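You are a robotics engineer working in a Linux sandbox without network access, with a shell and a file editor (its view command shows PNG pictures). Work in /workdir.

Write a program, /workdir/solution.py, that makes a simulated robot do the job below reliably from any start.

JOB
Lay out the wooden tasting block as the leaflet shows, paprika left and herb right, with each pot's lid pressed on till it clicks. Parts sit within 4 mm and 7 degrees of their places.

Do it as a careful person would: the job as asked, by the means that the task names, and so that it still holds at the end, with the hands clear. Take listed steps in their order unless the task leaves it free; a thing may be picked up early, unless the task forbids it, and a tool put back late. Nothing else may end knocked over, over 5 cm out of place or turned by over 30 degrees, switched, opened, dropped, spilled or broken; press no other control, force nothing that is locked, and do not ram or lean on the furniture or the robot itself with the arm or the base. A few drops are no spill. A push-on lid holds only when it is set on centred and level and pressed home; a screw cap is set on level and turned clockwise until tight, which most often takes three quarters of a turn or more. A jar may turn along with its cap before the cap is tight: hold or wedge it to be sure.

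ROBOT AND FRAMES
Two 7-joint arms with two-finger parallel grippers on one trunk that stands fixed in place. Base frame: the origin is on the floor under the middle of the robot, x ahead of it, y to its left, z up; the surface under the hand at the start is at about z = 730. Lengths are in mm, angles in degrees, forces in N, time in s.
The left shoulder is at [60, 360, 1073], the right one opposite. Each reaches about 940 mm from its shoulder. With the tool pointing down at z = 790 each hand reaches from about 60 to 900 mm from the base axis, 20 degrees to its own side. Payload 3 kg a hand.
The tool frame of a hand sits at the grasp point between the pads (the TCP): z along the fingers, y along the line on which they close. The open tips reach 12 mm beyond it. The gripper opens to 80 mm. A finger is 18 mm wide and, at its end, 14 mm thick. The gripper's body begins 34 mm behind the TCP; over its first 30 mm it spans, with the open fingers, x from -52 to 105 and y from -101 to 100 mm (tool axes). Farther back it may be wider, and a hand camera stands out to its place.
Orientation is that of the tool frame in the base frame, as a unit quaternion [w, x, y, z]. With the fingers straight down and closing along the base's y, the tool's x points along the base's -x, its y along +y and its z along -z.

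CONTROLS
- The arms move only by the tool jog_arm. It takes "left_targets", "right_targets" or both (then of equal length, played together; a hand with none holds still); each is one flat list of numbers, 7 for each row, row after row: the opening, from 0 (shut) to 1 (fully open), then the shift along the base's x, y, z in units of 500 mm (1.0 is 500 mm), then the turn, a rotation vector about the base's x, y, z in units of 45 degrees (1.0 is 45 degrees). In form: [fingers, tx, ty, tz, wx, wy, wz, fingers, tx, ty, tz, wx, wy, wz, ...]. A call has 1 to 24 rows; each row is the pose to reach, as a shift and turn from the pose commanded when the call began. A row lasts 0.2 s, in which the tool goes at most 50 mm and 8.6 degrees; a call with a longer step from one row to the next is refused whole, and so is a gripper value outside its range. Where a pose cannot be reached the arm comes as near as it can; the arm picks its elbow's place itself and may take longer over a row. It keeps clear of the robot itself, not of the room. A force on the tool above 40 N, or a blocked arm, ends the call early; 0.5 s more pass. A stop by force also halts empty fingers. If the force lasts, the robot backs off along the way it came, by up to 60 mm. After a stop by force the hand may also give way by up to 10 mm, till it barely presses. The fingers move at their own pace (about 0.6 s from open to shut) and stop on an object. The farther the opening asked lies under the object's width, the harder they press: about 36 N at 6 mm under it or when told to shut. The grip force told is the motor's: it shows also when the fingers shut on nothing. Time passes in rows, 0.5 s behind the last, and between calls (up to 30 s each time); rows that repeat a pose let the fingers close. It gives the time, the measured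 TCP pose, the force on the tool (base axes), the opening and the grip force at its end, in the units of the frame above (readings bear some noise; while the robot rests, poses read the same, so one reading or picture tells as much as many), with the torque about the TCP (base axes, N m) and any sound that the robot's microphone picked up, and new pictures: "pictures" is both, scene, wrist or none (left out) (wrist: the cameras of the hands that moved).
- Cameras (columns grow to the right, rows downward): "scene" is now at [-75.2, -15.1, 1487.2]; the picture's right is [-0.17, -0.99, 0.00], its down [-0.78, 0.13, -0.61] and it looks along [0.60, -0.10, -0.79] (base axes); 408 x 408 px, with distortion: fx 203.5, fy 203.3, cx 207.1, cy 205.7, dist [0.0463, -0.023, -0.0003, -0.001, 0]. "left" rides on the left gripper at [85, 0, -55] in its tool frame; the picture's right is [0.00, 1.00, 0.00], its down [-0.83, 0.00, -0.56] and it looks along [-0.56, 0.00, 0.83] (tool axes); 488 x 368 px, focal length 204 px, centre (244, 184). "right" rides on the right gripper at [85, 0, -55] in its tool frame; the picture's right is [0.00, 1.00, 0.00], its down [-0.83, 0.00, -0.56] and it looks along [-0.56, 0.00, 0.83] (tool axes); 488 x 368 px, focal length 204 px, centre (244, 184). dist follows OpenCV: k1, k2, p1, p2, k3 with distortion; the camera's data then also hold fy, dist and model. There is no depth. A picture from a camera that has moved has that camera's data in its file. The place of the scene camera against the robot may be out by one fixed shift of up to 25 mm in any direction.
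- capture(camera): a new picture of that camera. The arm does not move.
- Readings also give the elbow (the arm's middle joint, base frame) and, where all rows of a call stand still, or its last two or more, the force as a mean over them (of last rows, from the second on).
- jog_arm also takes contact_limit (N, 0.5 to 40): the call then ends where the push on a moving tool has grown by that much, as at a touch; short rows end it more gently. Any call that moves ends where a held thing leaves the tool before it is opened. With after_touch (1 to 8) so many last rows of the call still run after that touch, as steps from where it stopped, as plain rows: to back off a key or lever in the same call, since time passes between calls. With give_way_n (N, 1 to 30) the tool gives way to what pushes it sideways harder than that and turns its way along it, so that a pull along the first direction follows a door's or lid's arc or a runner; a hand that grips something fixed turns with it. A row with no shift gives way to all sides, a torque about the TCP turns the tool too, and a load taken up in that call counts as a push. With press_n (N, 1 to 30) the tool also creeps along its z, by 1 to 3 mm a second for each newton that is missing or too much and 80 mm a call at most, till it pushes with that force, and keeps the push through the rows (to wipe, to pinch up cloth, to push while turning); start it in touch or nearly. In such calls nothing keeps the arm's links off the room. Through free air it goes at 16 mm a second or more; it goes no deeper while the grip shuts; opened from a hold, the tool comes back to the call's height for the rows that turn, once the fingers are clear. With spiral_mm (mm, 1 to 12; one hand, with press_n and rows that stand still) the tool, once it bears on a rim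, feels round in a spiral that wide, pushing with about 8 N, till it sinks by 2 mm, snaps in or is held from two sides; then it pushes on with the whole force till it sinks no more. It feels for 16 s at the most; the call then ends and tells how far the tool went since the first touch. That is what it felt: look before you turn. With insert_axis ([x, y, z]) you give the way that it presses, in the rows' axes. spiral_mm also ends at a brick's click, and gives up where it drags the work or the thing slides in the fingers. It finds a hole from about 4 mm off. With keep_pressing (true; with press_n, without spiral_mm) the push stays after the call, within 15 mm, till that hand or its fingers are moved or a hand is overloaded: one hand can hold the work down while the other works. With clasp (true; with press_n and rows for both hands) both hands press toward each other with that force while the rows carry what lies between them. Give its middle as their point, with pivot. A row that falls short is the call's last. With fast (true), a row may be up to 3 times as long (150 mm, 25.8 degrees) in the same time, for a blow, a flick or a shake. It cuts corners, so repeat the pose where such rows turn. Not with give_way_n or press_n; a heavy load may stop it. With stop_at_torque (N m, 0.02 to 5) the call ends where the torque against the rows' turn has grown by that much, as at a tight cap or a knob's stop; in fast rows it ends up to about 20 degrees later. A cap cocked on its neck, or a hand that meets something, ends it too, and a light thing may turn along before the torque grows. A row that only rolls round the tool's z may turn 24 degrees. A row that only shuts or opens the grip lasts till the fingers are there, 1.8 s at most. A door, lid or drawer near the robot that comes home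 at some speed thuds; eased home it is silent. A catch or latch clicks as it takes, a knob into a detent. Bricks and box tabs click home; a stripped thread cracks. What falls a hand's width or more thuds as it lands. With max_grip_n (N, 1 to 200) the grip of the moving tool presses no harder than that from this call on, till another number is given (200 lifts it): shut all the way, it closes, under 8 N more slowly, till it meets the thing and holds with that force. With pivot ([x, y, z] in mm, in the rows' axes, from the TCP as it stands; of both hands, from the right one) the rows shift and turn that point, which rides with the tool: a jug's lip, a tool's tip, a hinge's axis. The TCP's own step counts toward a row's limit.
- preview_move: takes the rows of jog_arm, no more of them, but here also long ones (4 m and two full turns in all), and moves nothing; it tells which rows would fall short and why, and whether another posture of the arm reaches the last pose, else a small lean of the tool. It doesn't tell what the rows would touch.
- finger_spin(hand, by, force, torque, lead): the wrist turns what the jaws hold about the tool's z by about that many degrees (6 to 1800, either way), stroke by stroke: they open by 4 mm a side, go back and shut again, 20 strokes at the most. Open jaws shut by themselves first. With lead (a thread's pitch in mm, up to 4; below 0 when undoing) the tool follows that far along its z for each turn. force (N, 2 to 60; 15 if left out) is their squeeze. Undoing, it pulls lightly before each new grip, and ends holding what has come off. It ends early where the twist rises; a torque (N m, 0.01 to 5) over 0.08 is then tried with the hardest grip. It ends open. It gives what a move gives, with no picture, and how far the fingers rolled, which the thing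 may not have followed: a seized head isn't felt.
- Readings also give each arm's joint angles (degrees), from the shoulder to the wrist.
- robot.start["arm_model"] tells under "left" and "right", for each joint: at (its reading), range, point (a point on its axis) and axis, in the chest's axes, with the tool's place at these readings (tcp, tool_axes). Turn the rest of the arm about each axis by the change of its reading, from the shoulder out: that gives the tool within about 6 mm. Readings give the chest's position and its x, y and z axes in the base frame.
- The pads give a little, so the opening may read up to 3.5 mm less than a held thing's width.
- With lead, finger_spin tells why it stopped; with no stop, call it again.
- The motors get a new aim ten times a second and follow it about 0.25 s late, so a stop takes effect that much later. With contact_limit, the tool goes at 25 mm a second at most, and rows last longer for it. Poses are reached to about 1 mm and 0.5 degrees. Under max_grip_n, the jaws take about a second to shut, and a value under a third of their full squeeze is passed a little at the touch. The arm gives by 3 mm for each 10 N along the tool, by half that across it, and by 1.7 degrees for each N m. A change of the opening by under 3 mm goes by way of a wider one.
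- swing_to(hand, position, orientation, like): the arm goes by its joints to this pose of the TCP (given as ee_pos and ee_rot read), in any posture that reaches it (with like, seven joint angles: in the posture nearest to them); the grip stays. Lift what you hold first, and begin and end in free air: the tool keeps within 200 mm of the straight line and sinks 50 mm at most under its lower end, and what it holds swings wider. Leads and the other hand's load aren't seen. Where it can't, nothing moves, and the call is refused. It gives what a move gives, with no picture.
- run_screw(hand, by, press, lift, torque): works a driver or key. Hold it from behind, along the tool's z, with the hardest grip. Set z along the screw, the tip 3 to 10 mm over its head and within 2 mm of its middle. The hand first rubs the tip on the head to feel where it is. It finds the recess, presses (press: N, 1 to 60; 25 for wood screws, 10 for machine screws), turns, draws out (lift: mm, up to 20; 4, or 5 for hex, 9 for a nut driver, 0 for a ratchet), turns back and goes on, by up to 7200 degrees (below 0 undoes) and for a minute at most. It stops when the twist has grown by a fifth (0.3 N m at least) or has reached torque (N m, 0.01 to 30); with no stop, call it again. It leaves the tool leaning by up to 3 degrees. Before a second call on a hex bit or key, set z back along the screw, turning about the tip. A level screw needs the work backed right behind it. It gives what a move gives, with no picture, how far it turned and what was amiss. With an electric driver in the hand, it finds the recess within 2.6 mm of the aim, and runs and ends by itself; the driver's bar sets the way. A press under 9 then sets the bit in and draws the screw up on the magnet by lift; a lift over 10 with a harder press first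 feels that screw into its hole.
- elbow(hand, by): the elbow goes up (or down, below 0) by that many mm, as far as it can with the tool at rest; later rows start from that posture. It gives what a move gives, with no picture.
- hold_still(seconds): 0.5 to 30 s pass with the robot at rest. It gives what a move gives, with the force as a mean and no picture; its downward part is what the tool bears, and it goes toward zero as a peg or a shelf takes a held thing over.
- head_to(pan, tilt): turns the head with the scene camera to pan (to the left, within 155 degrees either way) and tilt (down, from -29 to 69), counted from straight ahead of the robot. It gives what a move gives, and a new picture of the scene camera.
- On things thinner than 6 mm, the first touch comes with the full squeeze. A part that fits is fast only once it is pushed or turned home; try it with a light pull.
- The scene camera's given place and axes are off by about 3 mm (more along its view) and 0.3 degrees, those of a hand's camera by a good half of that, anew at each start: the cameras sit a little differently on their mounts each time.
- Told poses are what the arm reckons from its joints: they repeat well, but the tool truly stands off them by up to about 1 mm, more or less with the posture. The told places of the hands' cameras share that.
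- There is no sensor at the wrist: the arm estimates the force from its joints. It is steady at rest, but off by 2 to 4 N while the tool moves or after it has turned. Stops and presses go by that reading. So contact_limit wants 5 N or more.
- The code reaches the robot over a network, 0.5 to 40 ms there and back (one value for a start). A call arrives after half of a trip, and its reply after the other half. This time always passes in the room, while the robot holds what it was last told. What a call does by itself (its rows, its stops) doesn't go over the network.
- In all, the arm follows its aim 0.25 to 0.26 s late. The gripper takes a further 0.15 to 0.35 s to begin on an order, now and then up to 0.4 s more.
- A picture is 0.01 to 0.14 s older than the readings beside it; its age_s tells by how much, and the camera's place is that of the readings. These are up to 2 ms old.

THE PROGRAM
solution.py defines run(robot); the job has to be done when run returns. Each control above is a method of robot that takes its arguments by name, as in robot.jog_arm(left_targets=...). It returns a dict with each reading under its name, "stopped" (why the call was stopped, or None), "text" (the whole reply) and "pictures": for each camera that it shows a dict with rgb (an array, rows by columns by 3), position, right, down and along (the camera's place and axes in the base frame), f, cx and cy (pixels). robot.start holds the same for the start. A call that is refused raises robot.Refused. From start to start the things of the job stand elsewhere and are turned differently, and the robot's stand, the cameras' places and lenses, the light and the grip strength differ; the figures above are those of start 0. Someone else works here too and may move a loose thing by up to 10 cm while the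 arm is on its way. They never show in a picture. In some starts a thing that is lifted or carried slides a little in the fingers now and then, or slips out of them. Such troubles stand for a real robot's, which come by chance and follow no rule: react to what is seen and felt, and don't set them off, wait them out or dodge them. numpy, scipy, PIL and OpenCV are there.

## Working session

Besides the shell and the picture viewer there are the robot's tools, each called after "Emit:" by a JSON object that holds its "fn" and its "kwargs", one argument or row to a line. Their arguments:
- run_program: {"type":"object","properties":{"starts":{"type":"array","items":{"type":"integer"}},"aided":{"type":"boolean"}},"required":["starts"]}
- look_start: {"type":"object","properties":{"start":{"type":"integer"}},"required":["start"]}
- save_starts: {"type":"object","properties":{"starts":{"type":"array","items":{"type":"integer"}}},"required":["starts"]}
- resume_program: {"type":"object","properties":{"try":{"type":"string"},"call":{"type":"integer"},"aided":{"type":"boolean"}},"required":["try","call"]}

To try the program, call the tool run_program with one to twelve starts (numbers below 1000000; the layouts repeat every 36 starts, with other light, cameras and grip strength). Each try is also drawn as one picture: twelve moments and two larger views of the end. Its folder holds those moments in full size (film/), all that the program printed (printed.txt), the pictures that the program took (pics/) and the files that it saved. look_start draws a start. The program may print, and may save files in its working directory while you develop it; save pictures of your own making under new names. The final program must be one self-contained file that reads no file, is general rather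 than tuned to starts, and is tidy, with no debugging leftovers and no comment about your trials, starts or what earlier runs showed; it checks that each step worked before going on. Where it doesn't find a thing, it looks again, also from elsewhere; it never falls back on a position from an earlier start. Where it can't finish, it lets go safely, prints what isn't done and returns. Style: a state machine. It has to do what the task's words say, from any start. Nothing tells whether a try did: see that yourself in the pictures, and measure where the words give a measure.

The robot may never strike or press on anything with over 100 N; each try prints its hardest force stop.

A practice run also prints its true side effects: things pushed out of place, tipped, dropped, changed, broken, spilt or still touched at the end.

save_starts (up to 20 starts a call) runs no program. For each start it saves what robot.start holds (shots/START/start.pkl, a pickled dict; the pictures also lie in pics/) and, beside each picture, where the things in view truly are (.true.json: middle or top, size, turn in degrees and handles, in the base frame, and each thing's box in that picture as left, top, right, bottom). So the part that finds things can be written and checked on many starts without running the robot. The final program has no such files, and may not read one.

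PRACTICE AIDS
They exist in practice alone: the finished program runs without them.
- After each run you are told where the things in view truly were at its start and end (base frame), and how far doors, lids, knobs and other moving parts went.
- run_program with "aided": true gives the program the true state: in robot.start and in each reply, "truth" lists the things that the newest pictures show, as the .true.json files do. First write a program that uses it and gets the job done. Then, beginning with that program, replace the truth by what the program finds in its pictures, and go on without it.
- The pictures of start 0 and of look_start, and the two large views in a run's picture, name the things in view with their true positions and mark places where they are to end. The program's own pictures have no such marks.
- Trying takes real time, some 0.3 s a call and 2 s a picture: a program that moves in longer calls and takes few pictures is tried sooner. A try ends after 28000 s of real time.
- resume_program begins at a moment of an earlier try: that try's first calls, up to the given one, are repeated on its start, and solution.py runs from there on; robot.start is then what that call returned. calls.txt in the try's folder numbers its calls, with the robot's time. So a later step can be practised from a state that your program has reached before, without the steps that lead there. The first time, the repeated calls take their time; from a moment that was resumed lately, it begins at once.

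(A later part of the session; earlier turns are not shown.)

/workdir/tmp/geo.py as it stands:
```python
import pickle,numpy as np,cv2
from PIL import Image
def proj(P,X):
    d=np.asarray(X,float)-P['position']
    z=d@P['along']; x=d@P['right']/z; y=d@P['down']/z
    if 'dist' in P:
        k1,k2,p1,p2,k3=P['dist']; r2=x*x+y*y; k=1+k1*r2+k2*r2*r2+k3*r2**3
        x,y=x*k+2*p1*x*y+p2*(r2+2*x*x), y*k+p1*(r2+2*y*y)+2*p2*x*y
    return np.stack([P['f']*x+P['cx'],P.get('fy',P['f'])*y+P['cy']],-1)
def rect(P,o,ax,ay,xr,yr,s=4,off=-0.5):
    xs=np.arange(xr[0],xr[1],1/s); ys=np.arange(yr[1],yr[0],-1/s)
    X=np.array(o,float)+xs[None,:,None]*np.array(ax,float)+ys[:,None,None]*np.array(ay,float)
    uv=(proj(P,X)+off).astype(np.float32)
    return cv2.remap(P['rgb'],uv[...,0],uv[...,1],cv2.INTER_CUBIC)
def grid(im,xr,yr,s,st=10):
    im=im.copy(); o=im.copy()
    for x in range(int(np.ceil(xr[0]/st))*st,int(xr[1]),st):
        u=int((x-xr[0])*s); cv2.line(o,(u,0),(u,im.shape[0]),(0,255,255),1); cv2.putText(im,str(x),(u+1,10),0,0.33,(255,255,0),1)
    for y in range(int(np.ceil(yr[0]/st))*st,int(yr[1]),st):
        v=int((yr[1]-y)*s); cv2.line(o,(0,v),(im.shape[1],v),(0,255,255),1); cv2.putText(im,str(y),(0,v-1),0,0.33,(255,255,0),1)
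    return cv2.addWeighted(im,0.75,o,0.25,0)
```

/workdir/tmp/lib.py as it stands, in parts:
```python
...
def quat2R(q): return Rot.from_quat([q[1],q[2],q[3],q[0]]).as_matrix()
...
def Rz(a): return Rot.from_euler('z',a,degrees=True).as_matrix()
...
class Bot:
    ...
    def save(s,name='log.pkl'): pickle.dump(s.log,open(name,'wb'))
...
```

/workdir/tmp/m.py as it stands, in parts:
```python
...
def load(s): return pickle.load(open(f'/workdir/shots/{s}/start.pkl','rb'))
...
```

View /workdir/tmp/v.png

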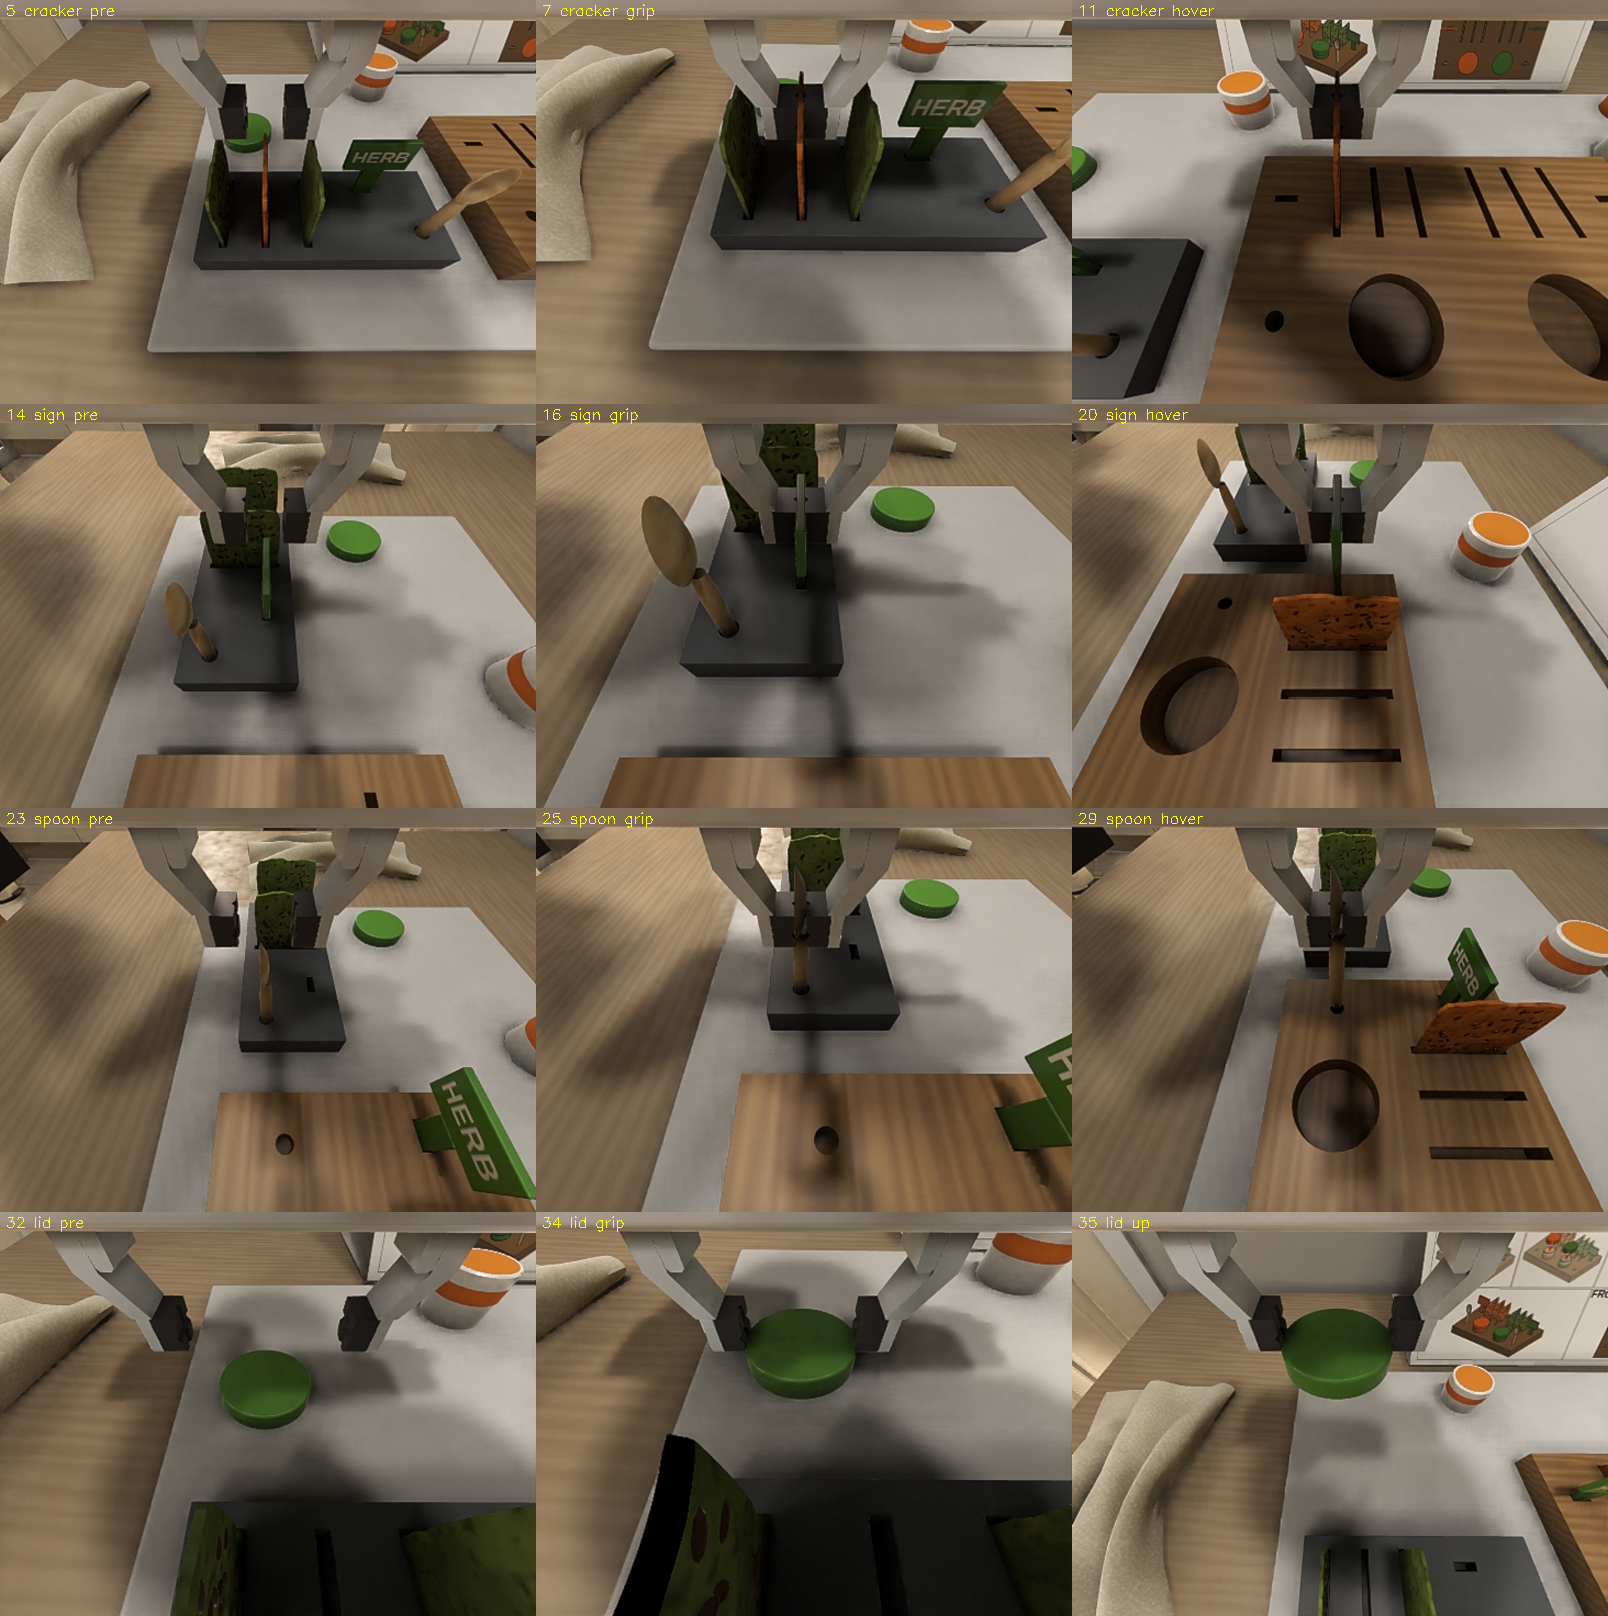

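```bash
cd /workdir; cat > tmp/cal0.py <<'E'
import sys; sys.path.insert(0,'/workdir/tmp')
from geo import *
from lib import *
from scipy.optimize import least_squares
from scipy.ndimage import gaussian_filter1d
NOM_R=np.array([[0,1,0],[-np.cos(np.radians(34.3)),0,-np.sin(np.radians(34.3))],[-np.sin(np.radians(34.3)),0,np.cos(np.radians(34.3))]]).T
def rectpts(cx,cy,w,h,st=3):
    X=[];D=[]
    for sx in(-1,1):
        n=max(1,int((h-2.5)/st)); 
        for y in (np.linspace(-h/2+1.5,h/2-1.5,n) if n>1 else [0]): X.append([cx+sx*w/2,cy+y,0]); D.append([sx,0,0])
        n=max(1,int((w-2.5)/st))
        for x in (np.linspace(-w/2+1.5,w/2-1.5,n) if n>1 else [0]): X.append([cx+x,cy+sx*h/2,0]); D.append([0,sx,0])
    return np.array(X,float),np.array(D,float)
def circ(cx,cy,r,n):
    a=np.arange(n)*2*np.pi/n; D=np.c_[np.cos(a),np.sin(a),0*a]; return D*r+[cx,cy,0],D
feats=[('slot%d'%x,*rectpts(x,35,4.6,56.4)) for x in(-74,-48,-22,22,48,74)]+[('sign%d'%x,*rectpts(x,35,15.2,5.2,2)) for x in(-108,108)]+[('pot%d'%x,*circ(x,-38,22.8,40)) for x in(-45,45)]+[('sp%d'%x,*circ(x,-38,4.6,12)) for x in(-104,104)]+[('out',*rectpts(0,0,260,150,6))]
X=np.vstack([f[1] for f in feats]); D=np.vstack([f[2] for f in feats]); ID=np.concatenate([[i]*len(f[1]) for i,f in enumerate(feats)])
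T=np.cross([0,0,1],D)
def cam(P,he):
    R0=np.c_[P['right'],P['down'],P['along']]; R0=Rot.from_matrix(R0).as_matrix()
    R=R0@Rot.from_rotvec(he[3:],degrees=True).as_matrix()
    return dict(position=P['position']+R0@he[:3],right=R[:,0],down=R[:,1],along=R[:,2],f=P['f'],cx=P['cx'],cy=P['cy'])
def W(b,X): return X@Rz(b[3]).T+b[:3]
def measure(P,C,b,rad):
    uv=proj(C,W(b,X))-0.5; t=proj(C,W(b,X+T*.1))-0.5-uv; t/=np.linalg.norm(t,axis=1)[:,None]; n=np.c_[t[:,1],-t[:,0]]
    n*=np.sign(((proj(C,W(b,X+D*.1))-0.5-uv)*n).sum(1))[:,None]
    s=np.arange(-rad-2,rad+2.01,0.25); im=P['rgb'].astype(np.float32)
    pr=0
    for k in(-1,0,1):
        g=(uv[:,None]+s[None,:,None]*n[:,None]+k*t[:,None]).astype(np.float32); pr=pr+cv2.remap(im,g[...,0],g[...,1],cv2.INTER_CUBIC)/3
    g=gaussian_filter1d(pr,2.5,axis=1,order=1)*4
    sc=np.where((ID==len(feats)-1)[:,None],np.linalg.norm(g,axis=2),g.sum(2)/1.7)
    sc[:,:7]=0; sc[:,-7:]=0
    i=np.clip(sc.argmax(1),1,len(s)-2); a=np.arange(len(i)); y0,y1,y2=sc[a,i-1],sc[a,i],sc[a,i+1]
    off=s[i]+0.25*np.clip(0.5*(y0-y2)/(y0-2*y1+y2-1e-9),-1,1)
    ok=(y1>6)&(y0>0)&(y2>0)&(uv[:,0]>4)&(uv[:,0]<483)&(uv[:,1]>4)&(uv[:,1]<240)
    return uv+n*off[:,None]+0.5,n,ok
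def calib(V,b0,sig=0.3,verbose=True):
    x=np.r_[np.zeros(6),b0,np.zeros(3*len(V))]
    for rad in(4,2.5,1.5,1.5):
        M=[measure(P,cam(P,x[:6]),x[6:10]+np.r_[x[10+3*i:13+3*i],0],rad) for i,P in enumerate(V)]
        def res(x,raw=False):
            r=[((proj(cam(P,x[:6]),W(x[6:10]+np.r_[x[10+3*i:13+3*i],0],X))-m)*n).sum(1) for i,(P,(m,n,ok)) in enumerate(zip(V,M))]
            if raw: return r
            r=np.concatenate([a[m[2]] for a,m in zip(r,M)]); r=np.sign(r)*np.sqrt(np.log1p((r/0.4)**2))*0.4/0.4
            return np.r_[r,x[:3]/1.5,x[3:6]/0.2,x[10:]/sig,(x[8]-764)/0.7]
        x=least_squares(res,x).x
    return x,res(x,True),M
if __name__=='__main__':
  for run,idx,b0 in [('007_start2',[0,1,2,3,4],[705,-110,764,-90]),('007_start2',[0,1,2,3],[705,-110,764,-90]),('007_start2',[11,20,29,13,31],[705,-110,764,-90]),('005_start4',[5,6,7,8,9],[655,-210,764,-90])]:
    L=pickle.load(open(f'/workdir/runs/{run}/log.pkl','rb')); V=[L[i] for i in idx]
    x,r,M=calib(V,np.array(b0,float))
    np.set_printoptions(precision=2,suppress=True)
    print(run,'he',x[:6],'blk',x[6:10]); print(x[10:].reshape(-1,3))
    P=V[0]; C=cam(P,x[:6]); print(' given in tool',P['R'].T@(P['position']-P['ee']),'est',P['R'].T@(C['position']-P['ee']))
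    for Q in(P,C): print(' rot vs nom',Rot.from_matrix(NOM_R.T@P['R'].T@np.c_[Q['right'],Q['down'],Q['along']]).as_rotvec(degrees=True))
    print(' mad',[round(float(np.median(np.abs(a[m[2]]))),2) for a,m in zip(r,M)])
    for j,f in enumerate(feats):
        A=[];y=[]
        for i,(P,a,m) in enumerate(zip(V,r,M)):
            k=m[2]&(ID==j)&(np.abs(a)<1.2); C=cam(P,x[:6]); b=x[6:10]
            sc=((proj(C,W(b,X+D*.1))-proj(C,W(b,X)))*m[1]).sum(1)*10
            A.append(np.c_[D[k,:2],D[k,:2]**2]); y.append(-a[k]/sc[k])
        A=np.vstack(A);y=np.concatenate(y)
        if len(y)>5 and len(idx)==5: print('  ',f[0],len(y),np.linalg.lstsq(A,y,rcond=None)[0])
E
python3 tmp/cal0.py
```

```text
007_start2 he [ 0.93 -0.85 -0.88 -0.1   0.   -0.05] blk [ 704.27 -110.6   763.94  -89.82]
[[-0.07 -0.39  0.2 ]
 [-0.01  0.16 -0.14]
 [-0.16  0.05 -0.11]
 [ 0.06  0.17  0.02]
 [ 0.18  0.01  0.02]]
 given in tool [ 86.1   -0.66 -56.7 ] est [ 87.29   0.27 -56.95]
 rot vs nom [ 0.13 -0.03 -0.02]
 rot vs nom [ 0.03 -0.03 -0.07]
 mad [0.09, 0.11, 0.12, 0.12, 0.11]
   slot-74 180 [-0.02 -0.01 -0.01  0.13]
   slot-48 180 [-0.01 -0.05 -0.02  0.1 ]
   slot-22 180 [-0.01  0.02  0.03  0.19]
   slot22 174 [-0.01 -0.01  0.04  0.14]
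   slot48 180 [ 0.03 -0.    0.03  0.14]
   slot74 174 [ 0.04 -0.02  0.04  0.17]
   sign-108 42 [ 0.08 -0.04 -0.11 -0.05]
   sign108 56 [ 0.13  0.06 -0.18  0.  ]
   pot-45 200 [-0.03  0.06  0.02  0.07]
   pot45 200 [0.   0.   0.04 0.06]
   sp-104 55 [ 0.07  0.04 -0.24 -0.14]
   sp104 60 [ 0.07 -0.07 -0.15 -0.1 ]
   out 465 [ 0.11 -0.01 -0.06 -0.08]
007_start2 he [ 0.97 -0.93 -0.9  -0.12  0.01 -0.05] blk [ 704.22 -110.59  763.95  -89.82]
[[-0.02 -0.34  0.21]
 [-0.01  0.16 -0.14]
 [-0.13  0.01 -0.11]
 [ 0.17  0.17  0.03]]
 given in tool [ 86.1   -0.66 -56.7 ] est [ 87.37   0.31 -56.92]
 rot vs nom [ 0.13 -0.03 -0.02]
 rot vs nom [ 0.01 -0.03 -0.07]
 mad [0.09, 0.11, 0.12, 0.13]
007_start2 he [-1.14 -0.98 -0.63  0.04 -0.09 -0.05] blk [ 704.41 -108.89  764.01  -90.1 ]
[[ 0.06 -0.01  0.1 ]
 [ 0.17  0.03 -0.07]
 [-0.01  0.01 -0.03]
 [-0.01  0.01 -0.05]
 [-0.21 -0.04  0.05]]
 given in tool [ 85.3   1.  -56.1] est [ 86.47  -0.14 -56.07]
 rot vs nom [ 0.06 -0.04  0.01]
 rot vs nom [ 0.1  -0.14 -0.05]
 mad [0.14, 0.24, 0.26, 0.11, 0.21]
   slot-74 126 [ 0.1  -0.13  0.1   0.05]
   slot-48 167 [-0.06 -0.02  0.11  0.19]
   slot-22 180 [-0.02  0.03  0.17  0.27]
   slot22 72 [-0.01  0.13  0.07  0.29]
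   slot48 72 [-0.01  0.08  0.02  0.25]
   slot74 72 [0.   0.06 0.03 0.23]
   sign-108 47 [-0.09 -0.01  0.09  0.08]
   sign108 18 [ 0.07  0.05 -0.    0.08]
   pot-45 200 [-0.02  0.05  0.13  0.16]
   pot45 65 [-0.13  0.07  0.14  0.15]
   sp-104 55 [-0.04 -0.01  0.02  0.09]
   out 309 [ 0.09  0.01  0.05 -0.02]
005_start4 he [-0.01 -1.36  1.99  0.11 -0.13  0.01] blk [ 654.56 -212.01  764.69  -90.16]
[[-0.17  0.12  0.08]
 [ 0.08  0.01  0.05]
 [ 0.05  0.05 -0.11]
 [ 0.02 -0.38 -0.11]
 [ 0.02  0.19  0.22]]
 given in tool [ 86.44  -0.28 -55.47] est [ 86.45  -0.29 -53.06]
 rot vs nom [-0.01  0.1  -0.04]
 rot vs nom [ 0.09 -0.03 -0.03]
 mad [0.12, 0.13, 0.11, 0.11, 0.12]
   slot-74 87 [-0.11  0.2  -0.16  0.17]
   slot-48 87 [-0.02  0.05 -0.09  0.01]
   slot-22 87 [-0.02 -0.03 -0.06 -0.06]
   slot22 87 [ 0.02  0.02 -0.06 -0.06]
   slot48 89 [-0.01  0.03 -0.08 -0.05]
   slot74 89 [ 0.06  0.08 -0.07  0.09]
   sign-108 28 [-0.06  0.17 -0.16 -0.1 ]
   sign108 28 [ 0.14 -0.12 -0.04  0.  ]
   pot-45 199 [ 0.02 -0.01  0.    0.03]
   pot45 196 [-0.03  0.05  0.04  0.05]
   sp-104 48 [-0.11 -0.07 -0.31 -0.26]
   sp104 48 [ 0.05  0.09 -0.23 -0.16]
   out 354 [ 0.01 -0.06 -0.02 -0.04]
```

```bash
cd /workdir; cat > tmp/f0.py <<'E'
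import sys; sys.path.insert(0,'/workdir/tmp')
from cal0 import *
np.set_printoptions(precision=2,suppress=True)
from scipy.ndimage import gaussian_filter
for s in range(14):
    d=pickle.load(open(f'/workdir/shots/{s}/start.pkl','rb'))
    out=[]
    for h in('left','right'):
        P=d['pictures'][h]; R=quat2R(d[h+'_ee_rot']); p=np.array(d[h+'_ee_pos'])
        g=P['rgb'].astype(np.float32).mean(2); gx=np.abs(gaussian_filter(g,0.8,order=(0,1))); gx=np.sqrt(gx)
        A=gx[242:285]; best=[]
        for c in np.arange(236,252,0.1):
            u=np.arange(68,112,1.0).astype(np.float32); v=np.arange(A.shape[0]).astype(np.float32)
            a=cv2.remap(A,np.tile(np.float32(c-0.5+u),(len(v),1)),np.tile(v[:,None],(1,len(u))),cv2.INTER_CUBIC); b=cv2.remap(A,np.tile(np.float32(c-0.5-u),(len(v),1)),np.tile(v[:,None],(1,len(u))),cv2.INTER_CUBIC)
            best.append((np.corrcoef(a.ravel(),b.ravel())[0,1],c))
        body=np.abs(np.diff(g[325:360,200:290].mean(1))).argmax()+326
        out.append(f"{h} sym {max(best)[1]:.1f} ({max(best)[0]:.2f}) pred {proj(P,p+R@[4,0,3])[0]:.1f} given {R.T@(P['position']-p)} f {P['f']} bodyrow {body} pred {proj(P,p+R@[16,0,-34])[1]:.1f}")
    print(s,*out)
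E
python3 tmp/f0.py
python3 - <<'E'
import sys; sys.path.insert(0,'/workdir/tmp')
from cal0 import *
L=pickle.load(open('runs/007_start2/log.pkl','rb'))
he=np.array([-1.14,-0.98,-0.63,0.04,-0.09,-0.05])
def r(i,o,ax,xr,yr,s=6):
    P=L[i]; C=cam(P,he); C['rgb']=(255*(P['rgb']/255.)**0.7).astype(np.uint8)
    return grid(rect(C,o,ax,(0,0,1),xr,yr,s),xr,yr,s)
yr=(-2,90)
row1=np.hstack([r(7,(692.4-2,107.1,744),(0,-1,0),(-30,30),yr),r(12,(740-.6,-1,746),(0,-1,0),(-20,20),yr)*0,r(16,(657-.6,74.1,744),(0,-1,0),(-20,20),yr),r(23,(657-.6,74.1,744),(1,0,0),(-20,20),yr),r(29,(739.4,-35-1.5,746),(1,0,0),(-40,40),yr)])
P=L[9]; C=cam(P,np.array([0.93,-0.85,-0.88,-0.1,0,-0.05])); C['rgb']=(255*(P['rgb']/255.)**0.7).astype(np.uint8)
a=grid(rect(C,P['oee']-[0,0,62],(1,0,0),(0,0,1),(-40,40),yr,6),(-40,40),yr,6)
row2=np.hstack([a,r(5,(657-.6,74.1,744),(0,-1,0),(-20,20),yr),r(25,(739.4-2,-1,746),(0,-1,0),(-30,30),yr),r(22,(657-.6,74.1,744),(0,-1,0),(-20,20),yr),r(31,(666.4,-5,746),(1,0,0),(-20,20),yr)])
Image.fromarray(np.vstack([row1,row2])).save('tmp/w.png')
E
```

```text
0 left sym 240.6 (0.69) pred 242.1 given [ 84.    0.7 -56.2] f 203.6 bodyrow 353 pred 340.9 right sym 244.0 (0.76) pred 242.0 given [ 85.5    0.76 -56.6 ] f 203.6 bodyrow 342 pred 341.6
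1 left sym 247.7 (0.83) pred 242.8 given [ 84.1    0.64 -56.  ] f 203.6 bodyrow 344 pred 342.1 right sym 242.5 (0.84) pred 243.2 given [ 85.6   0.3 -56.5] f 203.6 bodyrow 351 pred 342.2
2 left sym 246.6 (0.65) pred 241.6 given [ 85.3   1.1 -56.3] f 203.6 bodyrow 350 pred 342.8 right sym 242.0 (0.78) pred 245.3 given [ 85.7  -0.6 -56.2] f 203.6 bodyrow 346 pred 343.6
3 left sym 245.7 (0.60) pred 242.0 given [ 84.7   1.1 -56. ] f 203.6 bodyrow 356 pred 343.0 right sym 245.0 (0.73) pred 244.2 given [ 85.89   0.   -56.57] f 203.6 bodyrow 354 pred 342.5
4 left sym 241.9 (0.83) pred 241.7 given [ 85.3    0.77 -55.7 ] f 203.6 bodyrow 341 pred 344.9 right sym 241.4 (0.64) pred 244.5 given [ 85.6   -0.46 -56.  ] f 203.6 bodyrow 358 pred 344.0
5 left sym 241.1 (0.83) pred 245.0 given [ 84.4  -0.3 -55.8] f 203.6 bodyrow 356 pred 343.8 right sym 245.0 (0.78) pred 242.5 given [ 85.    0.8 -56.5] f 203.6 bodyrow 353 pred 341.4
6 left sym 245.3 (0.75) pred 246.3 given [ 85.   -1.1 -56.2] f 203.6 bodyrow 356 pred 342.8 right sym 243.5 (0.88) pred 243.3 given [ 84.3    0.47 -56.6 ] f 203.6 bodyrow 354 pred 340.3
7 left sym 241.3 (0.79) pred 246.0 given [ 84.9   -0.97 -56.3 ] f 203.6 bodyrow 334 pred 342.0 right sym 245.6 (0.71) pred 243.0 given [ 84.    0.4 -56.5] f 203.6 bodyrow 339 pred 339.8
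8 left sym 242.0 (0.87) pred 242.3 given [ 85.5   0.6 -55.7] f 203.6 bodyrow 328 pred 345.4 right sym 245.3 (0.82) pred 245.3 given [ 86.28  -0.66 -55.95] f 203.6 bodyrow 342 pred 345.6
9 left sym 243.5 (0.59) pred 243.8 given [ 84.1   0.  -56.2] f 203.6 bodyrow 358 pred 341.7 right sym 245.8 (0.63) pred 242.1 given [ 85.42   0.79 -56.33] f 203.6 bodyrow 350 pred 342.9
10 left sym 241.6 (0.74) pred 244.6 given [ 85.8   -0.33 -56.1 ] f 203.6 bodyrow 343 pred 344.2 right sym 240.7 (0.63) pred 244.7 given [ 84.11  -0.47 -56.33] f 203.6 bodyrow 329 pred 340.7
11 left sym 241.7 (0.76) pred 242.1 given [ 85.     0.97 -55.8 ] f 203.6 bodyrow 352 pred 344.4 right sym 241.3 (0.78) pred 243.8 given [ 86.     0.17 -56.2 ] f 203.6 bodyrow 353 pred 343.8
12 left sym 242.0 (0.67) pred 243.5 given [ 84.2   0.2 -55.7] f 203.6 bodyrow 355 pred 344.5 right sym 242.8 (0.73) pred 243.4 given [ 85.51   0.3  -56.13] f 203.6 bodyrow 342 pred 344.6
13 left sym 245.0 (0.69) pred 243.7 given [ 85.9   0.3 -55.8] f 203.6 bodyrow 341 pred 345.8 right sym 245.3 (0.72) pred 245.6 given [ 84.9  -0.6 -56.3] f 203.6 bodyrow 349 pred 342.0
```

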